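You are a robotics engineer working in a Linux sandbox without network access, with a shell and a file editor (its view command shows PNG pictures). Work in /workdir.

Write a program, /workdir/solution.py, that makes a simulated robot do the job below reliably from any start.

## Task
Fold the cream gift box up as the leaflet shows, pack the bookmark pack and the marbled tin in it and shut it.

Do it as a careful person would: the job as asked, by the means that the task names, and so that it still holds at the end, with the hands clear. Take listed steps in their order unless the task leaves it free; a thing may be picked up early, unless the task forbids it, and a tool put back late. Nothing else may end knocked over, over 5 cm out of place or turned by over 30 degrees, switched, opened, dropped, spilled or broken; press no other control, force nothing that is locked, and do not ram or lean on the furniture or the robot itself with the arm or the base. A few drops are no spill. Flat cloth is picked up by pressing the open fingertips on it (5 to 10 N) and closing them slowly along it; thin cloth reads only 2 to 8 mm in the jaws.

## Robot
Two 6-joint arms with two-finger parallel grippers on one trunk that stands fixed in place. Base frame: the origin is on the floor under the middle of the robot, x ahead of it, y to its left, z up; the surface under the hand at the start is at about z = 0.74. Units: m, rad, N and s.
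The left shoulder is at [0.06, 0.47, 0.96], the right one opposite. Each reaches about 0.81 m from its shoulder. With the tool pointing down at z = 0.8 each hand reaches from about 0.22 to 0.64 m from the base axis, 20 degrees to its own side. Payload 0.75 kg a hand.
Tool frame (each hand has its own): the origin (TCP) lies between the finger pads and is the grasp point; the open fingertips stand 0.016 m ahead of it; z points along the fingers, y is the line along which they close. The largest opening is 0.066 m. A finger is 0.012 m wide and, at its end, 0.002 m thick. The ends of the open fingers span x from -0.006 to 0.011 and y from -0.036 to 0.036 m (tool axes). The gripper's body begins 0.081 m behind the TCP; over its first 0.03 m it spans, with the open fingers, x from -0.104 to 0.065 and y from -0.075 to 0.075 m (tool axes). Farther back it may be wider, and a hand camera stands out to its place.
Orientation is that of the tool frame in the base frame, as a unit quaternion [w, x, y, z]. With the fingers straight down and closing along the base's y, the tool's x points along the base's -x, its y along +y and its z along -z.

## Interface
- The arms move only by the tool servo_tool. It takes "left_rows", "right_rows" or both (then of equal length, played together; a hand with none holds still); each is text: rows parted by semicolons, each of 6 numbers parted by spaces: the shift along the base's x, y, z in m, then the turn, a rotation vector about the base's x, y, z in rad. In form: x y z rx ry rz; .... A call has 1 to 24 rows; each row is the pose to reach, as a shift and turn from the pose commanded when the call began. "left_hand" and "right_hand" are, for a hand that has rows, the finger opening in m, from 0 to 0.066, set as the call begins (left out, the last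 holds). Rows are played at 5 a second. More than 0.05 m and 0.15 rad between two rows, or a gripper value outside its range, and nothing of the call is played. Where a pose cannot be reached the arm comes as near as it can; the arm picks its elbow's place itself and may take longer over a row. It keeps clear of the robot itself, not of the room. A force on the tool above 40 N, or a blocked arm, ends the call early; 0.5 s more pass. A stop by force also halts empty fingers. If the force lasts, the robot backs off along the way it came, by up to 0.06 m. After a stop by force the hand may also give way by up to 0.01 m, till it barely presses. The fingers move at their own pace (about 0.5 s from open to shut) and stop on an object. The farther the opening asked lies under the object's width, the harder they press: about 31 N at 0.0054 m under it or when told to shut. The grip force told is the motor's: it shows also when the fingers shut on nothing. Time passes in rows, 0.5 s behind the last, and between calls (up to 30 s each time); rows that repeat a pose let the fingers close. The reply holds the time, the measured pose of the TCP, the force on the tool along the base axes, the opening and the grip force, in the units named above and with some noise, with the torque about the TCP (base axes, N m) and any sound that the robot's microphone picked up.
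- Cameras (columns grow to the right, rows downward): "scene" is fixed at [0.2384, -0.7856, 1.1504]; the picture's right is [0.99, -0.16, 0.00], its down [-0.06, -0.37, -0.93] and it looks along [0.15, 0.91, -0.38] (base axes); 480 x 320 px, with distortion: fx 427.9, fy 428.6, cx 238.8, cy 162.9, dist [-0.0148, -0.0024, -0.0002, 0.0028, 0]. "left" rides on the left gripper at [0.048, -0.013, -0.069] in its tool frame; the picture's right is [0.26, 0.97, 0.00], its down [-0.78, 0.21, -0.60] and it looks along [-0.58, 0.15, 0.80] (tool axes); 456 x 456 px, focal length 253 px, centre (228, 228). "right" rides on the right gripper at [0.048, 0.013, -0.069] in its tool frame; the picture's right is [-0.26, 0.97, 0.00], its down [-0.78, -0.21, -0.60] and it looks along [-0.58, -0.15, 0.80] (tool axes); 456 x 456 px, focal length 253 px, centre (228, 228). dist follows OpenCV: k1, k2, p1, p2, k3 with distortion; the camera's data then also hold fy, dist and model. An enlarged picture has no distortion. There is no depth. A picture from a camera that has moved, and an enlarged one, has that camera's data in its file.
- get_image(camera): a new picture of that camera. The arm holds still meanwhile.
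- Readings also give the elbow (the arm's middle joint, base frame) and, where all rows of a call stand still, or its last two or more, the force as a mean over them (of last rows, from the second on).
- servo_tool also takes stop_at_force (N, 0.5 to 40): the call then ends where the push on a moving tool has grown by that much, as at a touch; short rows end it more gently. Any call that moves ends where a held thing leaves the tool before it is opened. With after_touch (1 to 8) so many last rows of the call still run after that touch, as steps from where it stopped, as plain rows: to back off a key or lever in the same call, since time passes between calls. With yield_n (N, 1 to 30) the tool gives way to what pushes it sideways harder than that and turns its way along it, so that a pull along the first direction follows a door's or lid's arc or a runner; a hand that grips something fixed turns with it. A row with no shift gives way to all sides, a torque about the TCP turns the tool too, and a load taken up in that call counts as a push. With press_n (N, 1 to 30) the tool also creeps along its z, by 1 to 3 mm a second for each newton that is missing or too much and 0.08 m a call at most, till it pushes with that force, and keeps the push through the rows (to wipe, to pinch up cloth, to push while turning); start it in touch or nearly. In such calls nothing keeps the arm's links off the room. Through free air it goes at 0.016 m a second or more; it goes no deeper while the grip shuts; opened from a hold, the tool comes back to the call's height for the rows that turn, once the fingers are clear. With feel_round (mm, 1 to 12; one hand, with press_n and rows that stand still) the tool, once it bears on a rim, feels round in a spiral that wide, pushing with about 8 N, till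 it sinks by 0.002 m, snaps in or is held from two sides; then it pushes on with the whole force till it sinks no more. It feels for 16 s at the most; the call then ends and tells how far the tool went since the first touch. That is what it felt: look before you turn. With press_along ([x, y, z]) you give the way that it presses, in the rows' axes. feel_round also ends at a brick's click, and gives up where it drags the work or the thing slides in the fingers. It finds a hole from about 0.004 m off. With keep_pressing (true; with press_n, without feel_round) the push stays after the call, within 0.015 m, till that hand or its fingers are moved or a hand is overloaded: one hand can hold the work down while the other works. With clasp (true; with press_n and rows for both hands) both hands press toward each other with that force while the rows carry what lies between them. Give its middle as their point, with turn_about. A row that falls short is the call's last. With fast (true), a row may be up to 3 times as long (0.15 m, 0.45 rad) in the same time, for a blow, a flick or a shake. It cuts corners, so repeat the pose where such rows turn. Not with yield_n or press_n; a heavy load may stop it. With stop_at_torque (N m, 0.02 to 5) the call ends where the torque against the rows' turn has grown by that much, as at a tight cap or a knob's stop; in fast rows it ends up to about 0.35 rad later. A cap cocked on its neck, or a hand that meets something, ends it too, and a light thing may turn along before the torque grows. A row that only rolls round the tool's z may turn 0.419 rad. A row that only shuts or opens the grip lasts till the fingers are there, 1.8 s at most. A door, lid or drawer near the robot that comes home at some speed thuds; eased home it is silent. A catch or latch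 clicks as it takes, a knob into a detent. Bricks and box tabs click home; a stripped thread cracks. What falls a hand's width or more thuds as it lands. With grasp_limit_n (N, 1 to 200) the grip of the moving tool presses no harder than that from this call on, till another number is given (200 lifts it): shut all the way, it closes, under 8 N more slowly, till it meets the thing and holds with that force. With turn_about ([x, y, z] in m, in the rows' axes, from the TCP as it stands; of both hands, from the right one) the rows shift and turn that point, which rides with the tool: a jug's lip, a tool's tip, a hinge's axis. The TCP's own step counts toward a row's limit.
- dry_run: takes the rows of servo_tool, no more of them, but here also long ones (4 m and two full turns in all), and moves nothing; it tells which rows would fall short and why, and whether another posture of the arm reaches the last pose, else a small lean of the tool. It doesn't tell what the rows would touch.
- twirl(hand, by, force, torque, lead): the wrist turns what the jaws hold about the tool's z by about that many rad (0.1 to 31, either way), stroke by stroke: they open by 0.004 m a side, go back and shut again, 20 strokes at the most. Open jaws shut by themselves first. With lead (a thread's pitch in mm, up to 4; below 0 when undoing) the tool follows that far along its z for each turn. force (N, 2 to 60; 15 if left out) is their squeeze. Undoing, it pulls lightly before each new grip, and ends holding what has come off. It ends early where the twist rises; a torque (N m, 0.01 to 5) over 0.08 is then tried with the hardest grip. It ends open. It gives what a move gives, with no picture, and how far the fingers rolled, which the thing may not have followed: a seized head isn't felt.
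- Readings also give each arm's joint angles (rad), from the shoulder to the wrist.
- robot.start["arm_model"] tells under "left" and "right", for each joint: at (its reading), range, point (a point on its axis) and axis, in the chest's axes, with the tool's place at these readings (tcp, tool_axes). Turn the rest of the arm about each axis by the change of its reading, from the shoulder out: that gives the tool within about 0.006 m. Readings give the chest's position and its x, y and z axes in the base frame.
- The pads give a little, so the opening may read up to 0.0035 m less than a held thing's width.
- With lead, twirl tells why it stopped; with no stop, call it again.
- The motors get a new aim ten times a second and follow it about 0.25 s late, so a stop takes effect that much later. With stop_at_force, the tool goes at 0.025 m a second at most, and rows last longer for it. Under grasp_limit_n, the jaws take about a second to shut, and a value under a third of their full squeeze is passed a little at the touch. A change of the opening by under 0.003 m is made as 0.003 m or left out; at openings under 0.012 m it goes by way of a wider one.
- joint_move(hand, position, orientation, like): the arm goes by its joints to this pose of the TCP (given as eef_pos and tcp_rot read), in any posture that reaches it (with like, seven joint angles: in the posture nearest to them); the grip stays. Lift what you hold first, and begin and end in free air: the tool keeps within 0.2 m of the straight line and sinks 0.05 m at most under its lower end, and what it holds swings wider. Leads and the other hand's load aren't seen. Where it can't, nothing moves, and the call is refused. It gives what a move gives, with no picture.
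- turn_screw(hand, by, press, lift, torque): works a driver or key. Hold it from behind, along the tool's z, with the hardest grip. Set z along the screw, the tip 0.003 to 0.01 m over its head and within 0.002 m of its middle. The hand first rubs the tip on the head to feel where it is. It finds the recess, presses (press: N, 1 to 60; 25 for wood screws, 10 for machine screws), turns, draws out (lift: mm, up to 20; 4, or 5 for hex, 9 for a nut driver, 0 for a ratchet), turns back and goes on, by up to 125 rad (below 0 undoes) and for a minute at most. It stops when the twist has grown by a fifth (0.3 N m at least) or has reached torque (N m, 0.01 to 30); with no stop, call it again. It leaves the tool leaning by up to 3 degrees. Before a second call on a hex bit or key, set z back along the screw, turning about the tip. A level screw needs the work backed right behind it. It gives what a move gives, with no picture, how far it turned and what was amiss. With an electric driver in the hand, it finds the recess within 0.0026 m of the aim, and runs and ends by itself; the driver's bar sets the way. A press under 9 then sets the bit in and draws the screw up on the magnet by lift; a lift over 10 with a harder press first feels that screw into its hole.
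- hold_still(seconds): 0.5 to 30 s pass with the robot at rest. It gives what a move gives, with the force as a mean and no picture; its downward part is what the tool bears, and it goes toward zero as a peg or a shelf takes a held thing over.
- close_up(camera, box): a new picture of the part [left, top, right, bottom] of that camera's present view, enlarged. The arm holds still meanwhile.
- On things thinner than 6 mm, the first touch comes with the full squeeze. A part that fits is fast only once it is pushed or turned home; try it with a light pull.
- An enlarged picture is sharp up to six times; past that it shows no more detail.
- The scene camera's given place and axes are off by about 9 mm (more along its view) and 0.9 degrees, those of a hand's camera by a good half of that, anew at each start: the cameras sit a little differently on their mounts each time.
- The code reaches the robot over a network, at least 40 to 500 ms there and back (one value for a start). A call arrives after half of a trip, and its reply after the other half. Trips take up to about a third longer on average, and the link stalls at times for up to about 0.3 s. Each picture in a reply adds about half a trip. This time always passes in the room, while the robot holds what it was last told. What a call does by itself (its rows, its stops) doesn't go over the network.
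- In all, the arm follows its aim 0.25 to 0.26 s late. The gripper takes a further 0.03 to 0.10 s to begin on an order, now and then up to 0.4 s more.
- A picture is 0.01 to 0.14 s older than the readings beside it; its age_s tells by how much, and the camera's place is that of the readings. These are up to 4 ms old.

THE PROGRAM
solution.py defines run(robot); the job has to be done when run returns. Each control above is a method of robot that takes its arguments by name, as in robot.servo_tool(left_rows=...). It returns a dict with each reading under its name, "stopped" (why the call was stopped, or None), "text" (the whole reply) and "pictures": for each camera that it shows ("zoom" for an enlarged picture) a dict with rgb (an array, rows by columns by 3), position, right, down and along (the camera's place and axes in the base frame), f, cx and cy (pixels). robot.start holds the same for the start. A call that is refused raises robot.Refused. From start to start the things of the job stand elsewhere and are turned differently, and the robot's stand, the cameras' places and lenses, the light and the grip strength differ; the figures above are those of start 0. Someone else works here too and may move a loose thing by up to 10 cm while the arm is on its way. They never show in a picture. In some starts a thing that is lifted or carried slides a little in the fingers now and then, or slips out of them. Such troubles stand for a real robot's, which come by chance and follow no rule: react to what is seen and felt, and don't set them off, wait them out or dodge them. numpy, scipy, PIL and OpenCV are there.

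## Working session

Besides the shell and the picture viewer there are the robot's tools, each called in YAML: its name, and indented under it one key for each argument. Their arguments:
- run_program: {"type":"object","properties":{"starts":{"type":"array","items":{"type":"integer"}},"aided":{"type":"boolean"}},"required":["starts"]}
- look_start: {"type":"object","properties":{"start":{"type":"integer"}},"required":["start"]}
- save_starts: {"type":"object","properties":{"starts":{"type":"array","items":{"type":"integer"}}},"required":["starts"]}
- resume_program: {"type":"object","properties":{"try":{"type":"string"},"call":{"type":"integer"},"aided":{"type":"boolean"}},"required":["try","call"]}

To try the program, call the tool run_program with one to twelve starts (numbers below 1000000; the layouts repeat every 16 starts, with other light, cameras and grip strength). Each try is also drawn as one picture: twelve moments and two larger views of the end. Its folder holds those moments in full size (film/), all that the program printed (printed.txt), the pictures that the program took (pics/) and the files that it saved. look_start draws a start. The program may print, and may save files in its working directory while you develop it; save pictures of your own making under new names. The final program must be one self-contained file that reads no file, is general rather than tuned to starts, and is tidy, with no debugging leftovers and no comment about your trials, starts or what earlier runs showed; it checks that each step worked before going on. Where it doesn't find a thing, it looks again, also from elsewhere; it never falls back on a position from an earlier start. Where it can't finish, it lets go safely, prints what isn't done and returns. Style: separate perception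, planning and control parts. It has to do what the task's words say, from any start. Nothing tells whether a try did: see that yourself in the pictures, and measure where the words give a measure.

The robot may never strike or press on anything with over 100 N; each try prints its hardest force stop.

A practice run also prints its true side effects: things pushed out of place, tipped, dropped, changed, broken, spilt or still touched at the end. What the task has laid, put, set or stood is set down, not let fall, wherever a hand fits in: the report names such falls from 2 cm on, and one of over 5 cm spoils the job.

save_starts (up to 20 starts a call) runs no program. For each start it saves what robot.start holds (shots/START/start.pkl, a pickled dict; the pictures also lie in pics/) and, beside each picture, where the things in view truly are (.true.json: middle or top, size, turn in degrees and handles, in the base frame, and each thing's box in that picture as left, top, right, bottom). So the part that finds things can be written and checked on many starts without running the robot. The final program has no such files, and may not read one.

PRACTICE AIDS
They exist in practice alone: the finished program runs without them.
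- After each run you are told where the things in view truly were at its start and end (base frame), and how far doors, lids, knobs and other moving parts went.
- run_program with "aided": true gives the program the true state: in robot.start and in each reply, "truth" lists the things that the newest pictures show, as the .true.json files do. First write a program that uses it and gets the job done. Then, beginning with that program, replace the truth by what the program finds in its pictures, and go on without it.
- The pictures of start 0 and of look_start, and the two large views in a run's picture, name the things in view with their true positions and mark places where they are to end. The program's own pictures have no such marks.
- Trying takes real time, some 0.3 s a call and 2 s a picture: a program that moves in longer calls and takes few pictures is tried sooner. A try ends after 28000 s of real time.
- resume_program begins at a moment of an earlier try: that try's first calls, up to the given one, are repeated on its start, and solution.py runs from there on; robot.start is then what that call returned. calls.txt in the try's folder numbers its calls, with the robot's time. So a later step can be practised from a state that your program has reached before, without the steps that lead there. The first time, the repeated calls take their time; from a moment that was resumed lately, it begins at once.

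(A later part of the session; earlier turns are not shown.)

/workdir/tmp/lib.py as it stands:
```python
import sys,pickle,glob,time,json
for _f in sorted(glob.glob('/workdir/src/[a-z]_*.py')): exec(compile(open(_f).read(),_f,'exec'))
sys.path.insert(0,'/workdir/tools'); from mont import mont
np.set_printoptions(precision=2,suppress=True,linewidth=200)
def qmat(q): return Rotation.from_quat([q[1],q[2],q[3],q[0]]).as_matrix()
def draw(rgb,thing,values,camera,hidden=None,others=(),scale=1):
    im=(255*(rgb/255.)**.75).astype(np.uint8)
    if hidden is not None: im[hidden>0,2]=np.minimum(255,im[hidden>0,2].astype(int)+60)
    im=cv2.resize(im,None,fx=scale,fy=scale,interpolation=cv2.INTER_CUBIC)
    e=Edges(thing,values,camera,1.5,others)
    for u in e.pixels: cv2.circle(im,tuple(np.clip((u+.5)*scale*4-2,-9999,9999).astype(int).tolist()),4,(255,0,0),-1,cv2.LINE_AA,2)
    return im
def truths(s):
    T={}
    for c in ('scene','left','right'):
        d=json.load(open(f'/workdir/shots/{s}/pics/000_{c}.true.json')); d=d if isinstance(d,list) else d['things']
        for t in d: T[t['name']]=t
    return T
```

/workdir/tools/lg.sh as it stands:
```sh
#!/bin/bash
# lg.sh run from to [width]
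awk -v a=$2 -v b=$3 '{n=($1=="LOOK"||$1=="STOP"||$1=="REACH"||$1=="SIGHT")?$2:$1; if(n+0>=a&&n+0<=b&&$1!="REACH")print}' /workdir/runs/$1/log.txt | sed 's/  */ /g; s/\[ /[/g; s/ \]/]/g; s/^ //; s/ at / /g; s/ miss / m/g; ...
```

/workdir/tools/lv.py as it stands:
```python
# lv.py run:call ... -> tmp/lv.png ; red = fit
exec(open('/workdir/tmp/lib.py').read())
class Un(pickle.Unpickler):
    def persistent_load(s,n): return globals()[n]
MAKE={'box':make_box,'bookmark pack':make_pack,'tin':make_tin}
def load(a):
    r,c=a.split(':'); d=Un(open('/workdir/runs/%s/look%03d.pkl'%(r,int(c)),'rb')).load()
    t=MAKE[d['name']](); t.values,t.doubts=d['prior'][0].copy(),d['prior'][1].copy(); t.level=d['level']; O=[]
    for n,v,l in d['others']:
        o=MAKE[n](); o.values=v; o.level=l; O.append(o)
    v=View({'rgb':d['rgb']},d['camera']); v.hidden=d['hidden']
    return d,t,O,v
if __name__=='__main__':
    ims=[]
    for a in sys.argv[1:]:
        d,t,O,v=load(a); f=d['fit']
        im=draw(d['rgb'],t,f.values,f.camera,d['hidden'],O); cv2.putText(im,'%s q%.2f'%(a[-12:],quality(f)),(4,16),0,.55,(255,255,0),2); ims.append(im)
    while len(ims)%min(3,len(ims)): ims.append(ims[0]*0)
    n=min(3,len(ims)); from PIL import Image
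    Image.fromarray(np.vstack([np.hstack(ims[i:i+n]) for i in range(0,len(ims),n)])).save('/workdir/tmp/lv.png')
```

```bash
cd /workdir; tools/lg.sh 062_start1 258 293 150 | grep -v '^[0-9]* t[0-9]* . n3 .*w6[56]' | sed 's/nbe=[0-9]*//; s/fbe=[0-9]*//'
```

```text
259 t460 R n5 [-0.3 -147.8 101.8] m[-0.3 2.2 -0.2] w65.6 F[8. 6. -4.] | ri=9 ns=84 nfe=74  fs=85 ffe=73 
LOOK 261 r box ok=1 q=0.76 n=154 tries=1 cpu0.3 spot [395.8 11.9 -1.] d[-0.4 -0.2 0.1] bias [0.2 0.1 0.2] err [0.3 0. 0.2] ri=8/9~1 ns=83/84~2 nfe=75/
262 t464 R n5 [-1.5 -179. 60.3] m[-1.5 1.8 0.3] w0.0 F[1. 1. 3.] | ri=9 ns=84 nfe=74  fs=85 ffe=73 
263 t465 R n3 [-0.8 -179.7 37.7] m[-0.8 1. -0.3] w0.0 F[-6. -4. 4.] | ri=9 ns=84 nfe=74  fs=85 ffe=73 
264 t468 L n11 [-2.8 3.7 40.1] m[-2.8 -1.3 1.1] w60.0 F[2. -1. 4.] | ri=9 ns=84 nfe=74  fs=85 ffe=73 
265 t469 L n3 [-3. 3.4 17.1] m[-3. -1.6 0.1] w60.0 F[-6. 6. 4.] | ri=9 ns=84 nfe=74  fs=85 ffe=73 
266 t471 L n4 [-2.2 3.1 5.8] m[-2.2 -1.9 0.8] w59.9 F[-9. 9. 21.] | ri=9 ns=84 nfe=74  fs=85 ffe=73 
267 t474 R n9 [1.6 -152.1 37.1] m[1.6 -2.9 0.2] w0.0 F[-3. -7. -5.] | fr=8 ri=23 in=10 ns=84 nfe=74  fs=85 ffe=73 
268 t476 R n6 [0.7 -100.6 70.8] m[0.7 0.6 1.] w43.4 F[-7. -7. 3.] | fr=60 ri=32 in=10 ns=78 nfe=81  fs=77 ffe=81 
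269 t478 R n4 [0.8 -70.9 71.1] m[0.8 0.1 0.5] w43.6 F[-7. -8. 4.] | fr=82 ri=29 in=9 ns=77 nfe=87  fs=77 ffe=87 
270 t479 R n2 [0.8 -56.6 67.3] m[0.8 2.1 3.7] w43.9 F[-6. -6. 6.] | fr=92 ri=32 in=11 ns=78 nfe=97  fs=78 ffe=97 
271 t480 R n2 [0.7 -52.5 48.7] m[0.7 0.9 -0.2] w44.2 F[-3. -5. 6.] | fr=87 ri=46 in=41 ns=81 nfe=91  fs=81 ffe=91 
272 t482 L n5 [0.6 95.1 82.5] m[0.6 0.1 -2.5] w60.0 F[8. -6. -5.] | fr=86 ri=48 in=43 ns=82 nfe=90  fs=82 ffe=90 
273 t483 R n2 [0.4 -53.1 41.6] m[0.4 -0.3 -0.5] w44.0 F[-5. -5. 5.] | fr=87 ri=52 in=53 ns=83 nfe=91  fs=83 ffe=91 
274 t484 R n3 [0.1 -53.8 35.1] m[0.1 -1.3 -0.6] w39.2 F[-7. -9. 5.] | fr=89 ri=65 in=56 ns=86 nfe=93  fs=86 ffe=93 
275 t486 R n2 [0. -56.6 21.3] m[0. -0.6 -0.2] w25.7 F[8. 9. 2.] | fr=90 ri=87 in=63 ns=89 nfe=90  fs=89 ffe=90 
STOP 275 row 2 (right hand): the held thing left the tool; the commanded pose 
276 t487 R n1 [-0.4 -57.4 21.2] m[-0.4 -1.3 -0.3] w25.4 F[-0. -1. 7.] | fr=90 ri=88 in=63 ns=89 nfe=90  fs=89 ffe=90 
277 t489 R n7 [-0.3 -59.1 19.8] m[-0.3 4.1 2.6] w15.1 F[2. 2. 14.] | fr=90 ri=75 in=93 ns=90 nfe=90  fs=90 ffe=90 
278 t491 R n4 [0.6 -60.7 18.8] m[0.6 2.5 2.2] w8.2 F[3. 3. 18.] | fr=90 ri=69 in=111 ns=89 nfe=90  fs=89 ffe=90 
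279 t493 R n4 [0.1 -60.1 18.6] m[0.1 3.1 1.2] w8.6 F[-4. -6. 10.] | fr=90 ri=74 in=106 ns=89 nfe=90  fs=89 ffe=90 
280 t494 R n4 [-1.2 -66. 12.5] m[-1.2 -2.8 -4.5] w23.6 F[11. 14. -5.] | fr=90 ri=74 in=104 ns=89 nfe=90  fs=89 ffe=90 
281 t496 R n3 [-1.5 -65.4 83.7] m[-1.5 -2.1 -4.6] w23.6 F[1. 2. -5.] | fr=90 ri=74 in=104 ns=89 nfe=90  fs=89 ffe=90 
282 t498 R n7 [-2. -63.2 81.1] m[-2. -1.2 -3.9] w59.6 F[10. 12. -3.] | fr=90 ri=74 in=104 ns=89 nfe=90  fs=89 ffe=90 
283 t500 R n3 [-1.4 -62.4 61.9] m[-1.4 -0.4 -1.1] w59.6 F[1. 1. 4.] | fr=90 ri=74 in=104 ns=89 nfe=90  fs=89 ffe=90 
284 t501 R n4 [-2.2 -62.7 48.9] m[-2.2 -0.7 -2.1] w59.5 F[-7. -7. 16.] | fr=90 ri=80 in=98 ns=89 nfe=90  fs=89 ffe=90  heard: click, click
285 t507 R n24 [-2.1 -62.5 48.8] m[-2.1 -0.5 -2.2] w59.5 F[-2. -3. 25.] | fr=90 ri=80 in=98 ns=89 nfe=90  fs=89 ffe=90 
286 t508 R n2 [-2.1 -62.5 48.8] m[-2.1 -0.5 -2.2] w59.5 F[-3. -2. 25.] | fr=90 ri=80 in=98 ns=89 nfe=90  fs=89 ffe=90 
287 t509 R n3 [0.4 -63.2 68.8] m[0.4 -1.2 -3.5] w59.6 F[0. 1. -6.] | fr=90 ri=80 in=98 ns=89 nfe=90  fs=89 ffe=90 
288 t512 R n6 [-13.6 -61.4 227.7] m[0.1 -1.2 -3.9] w65.6 F[1. 2. -6.] | fr=90 ri=80 in=98 ns=89  fs=89 
LOOK 290 r box ok=0 q=0.52 n=233 tries=2 cpu2.0 spot [390.1 15.4 -0.9] d[-5.7 3.5 0.1] bias [0.2 0.1 0.2] err [-5.4 1.6 0.3] fr=88/90~1 ri=89/80~5 in=
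291 t517 R n5 [-133.7 -137.2 235.3] m[-1.1 2.7 -1.5] w65.6 F[-0. 6. -1.] | fr=90 ri=80 in=98 ns=89  fs=89 
LOOK 293 r box ok=1 q=0.76 n=417 tries=1 cpu0.2 spot [394. 14.8 -1.3] d[-1.8 2.9 -0.3] bias [-0. -0.2 0.2] err [-1.5 1. -0.1] fr=89/90~1 ri=80/80~2 in
```

```bash
cd /workdir; tools/lg.sh 062_start1 392 491 230 | grep -v '^[0-9]* t[0-9]* . n3 .*w6[56]' | sed -E 's/ (fr|ri|in|ns|fs|nbe|fbe|nfe|ffe|nw|fw)=[-0-9/~]*//g; s/ cpu[0-9.]*//; s/ bias [^]]*]//' | cut -c1-150
```

```text
392 t686 L n3 [-87.2 205.9 77.6] m[-0.2 0.1 0.2] w39.8 F[1. -1. 4.] | fl=50
LOOK 393 l box ok=1 q=0.74 n=303 tries=1 spot [389.2 8.2 -2.5] d[0.4 -0.6 0.3] err [-1.2 0.4 -0.] fl=49/50~1 fw
394 t689 R n9 [-0.3 2.5 42.9] m[-0.3 -1.5 3.9] w59.6 F[-0. 1. 3.] | fl=50
395 t691 R n3 [-0.4 3.4 20.] m[-0.4 -0.6 3.] w59.6 F[-6. -7. 4.] | fl=50
396 t692 R n4 [0.2 3.1 4.4] m[0.2 -0.9 -0.6] w59.6 F[-0. -2. 16.] | fl=50
397 t694 L n4 [-87.8 205.4 23.9] m[-0.8 -0.3 0.6] w29.9 F[1. -1. 3.] |
398 t698 L n6 [-88.6 206.6 21.8] m[-1.6 0.9 -1.5] w2.2 F[-1. 2. 2.] |
399 t700 L n6 [-88.3 148.3 112.9] m[-1.3 0.7 -2.] w2.4 F[-6. 7. -2.] | ba=41 fl=50
400 t704 L n16 [-87.5 56.6 140.4] m[-0.5 0.9 -0.1] w2.3 F[-8. 15. -4.] | ba=83 fl=50
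401 t706 L n6 [-87.6 148. 114.4] m[-0.6 -4.2 1.5] w2.4 F[7. -9. -2.] | ba=41 fl=50
402 t707 L n4 [-85.1 150.1 163.5] m[1.9 -2.1 0.6] w20.3 F[0. -0. -6.] | ba=36 fl=50
403 t709 R n5 [0. 2.9 145.4] m[0. -1.1 0.4] w59.6 F[-0. 1. -5.] | fl=50
404 t711 L n4 [-13.1 112.3 228.1] m[0.1 1.2 -0.8] w65.8 F[-5. 7. -1.] | ba=36 fl=50
LOOK 406 l box ok=1 q=0.77 n=353 tries=1 spot [388.8 8.3 -2.3] d[-0.4 0.1 0.1] err [-1.2 0.6 0.2] ba=36/36~2 fl=50/50~1
407 t716 L n9 [-68.7 258.9 222.8] m[0.7 -0.2 0.8] w65.8 F[7. -5. -1.] | ba=36 fl=50
409 t720 R n7 [101.1 -291.2 206.6] m[0.3 -0.9 0.1] w65.6 F[10. 2. -1.] | ba=36 fl=50
LOOK 411 r bookmark pack ok=1 q=0.84 n=60 tries=1 spot [484.6 -273.8 56.] d[0.1 0.1 -0.] true [484. -275. 749.] 56
412 t726 R n18 [107.4 -279.7 97.4] m[0.1 -1.8 1.4] w65.6 F[1. -1. 3.] | ba=36 fl=50
LOOK 414 r bookmark pack ok=1 q=0.85 n=60 tries=1 spot [484.5 -273.1 56.1] d[-0.1 0.7 0.1] true [484. -275. 749.] 56
415 t729 R n2 [108.3 -278.5 30.7] m[1.1 -1.3 1.7] w65.6 F[2. 1. 3.] | ba=36 fl=50
417 t734 R n7 [105.7 -277.9 1.7] m[-1.5 -0.7 -2.3] w41.3 F[2. 1. 4.] | ba=36 fl=50
418 t737 R n15 [-29.1 0.4 76.3] m[-0.6 -1.6 1.5] w41.3 F[-8. -14. -0.] | ba=36 fl=50
LOOK 419 r box ok=1 q=0.72 n=35 tries=1 spot [387.8 9. -2.3] d[-1. 0.7 0.1] err [-2.2 1.3 0.3] ba=36/36~2 fl=50/50~2
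420 t740 R n3 [-26.6 0.3 45.2] m[1.9 -1.7 3.4] w41.3 F[1. 2. 3.] | ba=36 fl=50
421 t741 R n3 [-28.2 1.7 6.8] m[0.3 -0.3 0.] w41.3 F[1. 1. 3.] | ba=36 fl=50
422 t743 R n5 [-29.1 0.4 82.4] m[-0.6 -1.6 -4.4] w53.3 F[1. 2. -7.] | ba=36 fl=50
423 t744 R n4 [-44.7 1.7 207.2] m[-2.5 0.2 0.7] w66.0 F[7. 17. 1.] | ba=36 fl=50
LOOK 425 r bookmark pack ok=1 q=0.84 n=60 tries=1 spot [359.9 12.8 87.7] d[0.5 0.6 -0.] true [361. 12. 752.] 88
426 t748 R n6 [-76.4 -226. 209.] m[-0.1 1.3 2.5] w66.0 F[5. 8. -0.] | ba=36 fl=50
LOOK 428 r tin ok=1 q=0.66 n=36 tries=1 spot [303.2 -228.4 -3.2] d[0.6 0.4 -3.8] true [303. -230. 750.] -14
429 t753 R n8 [-73.5 -240. 99.] m[1.6 0.6 1.7] w66.0 F[1. 1. 4.] | ba=36 fl=50
LOOK 431 r tin ok=1 q=0.73 n=36 tries=1 spot [303.7 -228.6 -14.6] d[0.5 -0.2 -11.5] true [303. -230. 750.] -14
434 t760 R n7 [-75. -240.7 4.7] m[-0.4 0. -0.6] w49.3 F[-1. -4. 4.] | ba=36 fl=50
435 t764 R n13 [53.2 1.7 78.5] m[-0.3 -0.3 2.4] w49.3 F[-10. -15. -0.] | ba=36 fl=50
LOOK 436 r box ok=1 q=0.70 n=69 tries=1 spot [389.4 9. -2.8] d[1.6 0. -0.6] err [-0.6 1.3 -0.3] ba=37/36~2 fl=50/50~2
437 t766 R n2 [53.3 4.2 47.2] m[-0.2 2.2 4.1] w49.3 F[1. 2. 3.] | ba=36 fl=50
438 t767 R n3 [54.2 2.9 10.8] m[0.7 0.9 2.7] w49.3 F[2. 2. 6.] | ba=36 fl=50
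439 t769 R n5 [53.2 1.2 86.2] m[-0.3 -0.8 -1.9] w61.3 F[11. 19. -2.] | ba=36 fl=50
440 t772 R n7 [54.4 -11.6 206.3] m[0.2 0.1 -0.3] w66.0 F[14. 16. 2.] | ba=36 fl=50
LOOK 442 r tin ok=0 q=0.48 n=36 tries=2 spot [443.7 8.7 -14.4] d[0.8 0.4 -1.5] true [446. 9. 753.] -12
443 t777 R n24 [-168.7 -247.7 102.4] m[-93.8 -302.2 -213.3] w66.0 F[3. 6. -2.] | ba=36 fl=50 right OOR: row 13 (row 13: the arm would meet the robot's
444 t778 R n9 [-170.2 -249.2 102.] m[-95.3 -303.7 -213.7] w65.9 F[4. 6. -1.] | ba=36 fl=50 right OOR: row 1 (row 1: the arm would meet the robot's bod
445 t784 R n24 [-140.6 -159.3 159.2] m[-65.7 -213.9 -134.5] w66.0 F[-2. -8. -1.] | ba=36 fl=50
446 t790 R n24 [-113.2 -70.3 217.3] m[-38.2 -124.9 -76.4] w66.0 F[-3. -10. -2.] | ba=36 fl=50
447 t795 R n24 [-86.4 17.4 273.3] m[-11.4 -37.1 -20.4] w66.0 F[-3. -14. -4.] | ba=36 fl=50
448 t798 R n10 [-79.4 40.4 273.8] m[-4.5 -14.1 -19.9] w66.0 F[5. 21. 4.] | ba=36 fl=50
LOOK 449 r tin ok=1 q=0.70 n=36 tries=1 spot [444.5 8.9 -14.6] d[1.6 0.5 -1.7] true [446. 9. 753.] -12
450 t801 R n24 [-239.7 -272.5 112.7] m[-239.7 -216.5 -3.3] w66.0 F[-0. 6. -1.] | ba=36 fl=50 right OOR: row 4 (row 4: the arm would meet the robot's b
451 t804 R n12 [-158.3 -157.1 148.] m[-158.3 -101.1 32.] w66.0 F[-1. -4. 2.] | ba=36 fl=50 right OOR: row 4 (row 4: joint 4 its end (1 is the shoulder
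452 t806 R n24 [-125.9 -153.1 134.6] m[-125.9 -97.1 40.6] w66.0 F[-3. -5. 3.] | ba=36 fl=50 right OOR: row 5 (row 5: joint 4 its end (1 is the shoulde
453 t807 R n11 [-123.4 -150. 133.8] m[-123.4 -94. 39.8] w66.0 F[-3. -5. 2.] | ba=36 fl=50 right OOR: row 1 (row 1: joint 4 its end (1 is the shoulder)
LOOK 454 r box ok=1 q=0.88 n=231 tries=1 spot [389.7 9.1 -2.5] d[0.4 0.1 0.4] err [-0.3 1.4 0.1] ba=37/36~1 fl=50/50~2
455 t810 L n8 [-1. 242.7 65.2] m[-1. 1.6 -0.3] w65.8 F[2. -1. 3.] | ba=36 fl=50
457 t813 R n12 [-104.1 -148.2 164.8] m[-104.1 -92.2 81.8] w0.0 F[-4. -6. 1.] | ba=36 fl=50 right OOR: row 2 (row 2: joint 4 its end (1 is the shoulder
458 t814 R n24 [-92.1 -142.6 159.6] m[-92.1 -86.6 98.6] w0.0 F[-4. -4. 0.] | ba=36 fl=50 right OOR: row 2 (row 2: the arm can't take that pose from th
459 t815 R n8 [-91.7 -141.3 158.2] m[-91.7 -85.3 97.2] w0.0 F[-4. -5. 2.] | ba=36 fl=50 right OOR: row 1 (row 1: the arm can't take that pose from thi
460 t816 R n9 [-91.9 -141.3 156.6] m[-91.9 -85.3 107.6] w0.0 F[-4. -5. 2.] | ba=36 fl=50 right OOR: row 1 (row 1: the arm can't take that pose from th
461 t819 L n9 [-3.3 76.7 111.9] m[-3.3 -2.3 -0.9] w65.8 F[-7. 5. 2.] | ba=63 li=4 fl=50
462 t821 L n7 [-1.1 55.3 65.] m[-1.1 0.1 -1.2] w65.8 F[-7. 6. 2.] | ba=66 li=4 fl=50
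464 t824 R n8 [-90.5 -139.5 157.5] m[-90.5 -84.5 100.5] w0.0 F[-3. -5. 1.] | ba=63 li=4 fl=50 right OOR: row 1 (row 1: the arm can't take that pose fr
465 t825 R n10 [-90.4 -138.3 156.2] m[-90.4 -65.4 45.2] w0.0 F[-2. -4. 2.] | ba=63 li=4 fl=50 right OOR: row 1 (row 1: the arm can't take that pose fr
466 t828 R n9 [-13.9 -60.9 87.6] m[-13.9 -0.1 -4.9] w0.0 F[-6. -6. 3.] | ba=63 li=4 fl=50 right OOR: row 9 (row 9: joint 6 its end (1 is the shoulder)
470 t832 L n2 [3.3 40.7 43.5] m[3.3 1.9 2.4] w65.8 F[-4. 6. 5.] | ba=60 li=5 fl=54
471 t833 R n3 [-4.5 -53.5 78.5] m[-4.5 56.5 -1.5] w0.0 F[-4. -4. 3.] | ba=60 li=5 fl=54 right OOR: row 1 (row 1: joint 6 its end (1 is the shoulder); 
473 t836 L n5 [0.4 86.5 132.8] m[0.4 8.7 9.2] w65.8 F[9. -6. -4.] | ba=38 fl=52
474 t838 L n5 [-69.5 263.9 233.5] m[1.4 5.8 11.5] w65.8 F[6. -6. -0.] | ba=37 fl=52
476 t842 R n9 [-0.3 -15.7 238.6] m[-0.9 -2. -8.] w66.0 F[1. 2. -4.] | ba=37 fl=52
LOOK 478 r box ok=0 q=0.10 n=249 tries=2 spot [474.8 -92.1 -23.4] d[85.1 -101.2 -21.] err [97.8 35.4 -20.] ba=90/37~4 li=91/1~2 fl=90/52~4
479 t847 R n17 [-38.1 2.9 229.5] m[99.7 -55.6 -26.3] w66.0 F[-9. -14. -3.] | ba=37 fl=52 right OOR: row 5 (row 5: joint 4 its end (1 is the shoulder);
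480 t850 R n24 [-47.2 9.1 220.1] m[90.6 -49.4 -13.8] w66.0 F[9. 15. 1.] | ba=37 fl=52 right OOR: row 11 (row 11: joint 4 its end (1 is the shoulder); 
481 t851 R n24 [-48.2 8.8 222.9] m[89.6 -49.7 -10.9] w66.0 F[9. 13. 1.] | ba=37 fl=52 right OOR: row 1 (row 1: joint 4 its end (1 is the shoulder); sh
482 t852 R n24 [-51.4 9.6 223.] m[86.4 -48.9 -10.9] w66.0 F[9. 14. 2.] | ba=37 fl=52 right OOR: row 1 (row 1: joint 4 its end (1 is the shoulder); sho
483 t854 R n24 [-56.2 11.7 222.] m[81.6 -46.8 -11.9] w66.0 F[6. 9. -2.] | ba=37 fl=52 right OOR: row 1 (row 1: joint 4 its end (1 is the shoulder); sh
484 t855 R n18 [-57.8 12.4 222.3] m[80. -46.1 -11.5] w66.0 F[10. 13. 0.] | ba=37 fl=52 right OOR: row 1 (row 1: joint 4 its end (1 is the shoulder); s
LOOK 485 r box ok=1 q=0.78 n=299 tries=2 spot [376.1 -128.4 -3.2] d[-13.6 -137.5 -0.8] err [-0.9 -0.9 0.2] ba=37/37~1 fl=52/52~1
486 t857 L n2 [-66.7 404.3 221.8] m[1.8 9.1 9.8] w65.8 F[1. -1. -4.] | ba=37 fl=52
487 t858 R n2 [-53.2 148.2 237.9] m[-1.1 -1.5 3.6] w66.0 F[2. 2. -6.] | ba=37 fl=52
488 t860 L n2 [-66.6 404.4 232.4] m[1.9 9.2 10.4] w65.8 F[1. -1. -4.] | ba=37 fl=52
490 t863 R n6 [-37.4 -140.7 228.] m[0.7 3.3 6.] w66.0 F[7. 4. -0.] | ba=37 fl=52
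```

```bash
cd /workdir; python3 tools/lv.py 062_start1:442 062_start1:428 062_start1:419 062_start1:436 062_start1:290 062_start12:317
```

```text
(no output)
```

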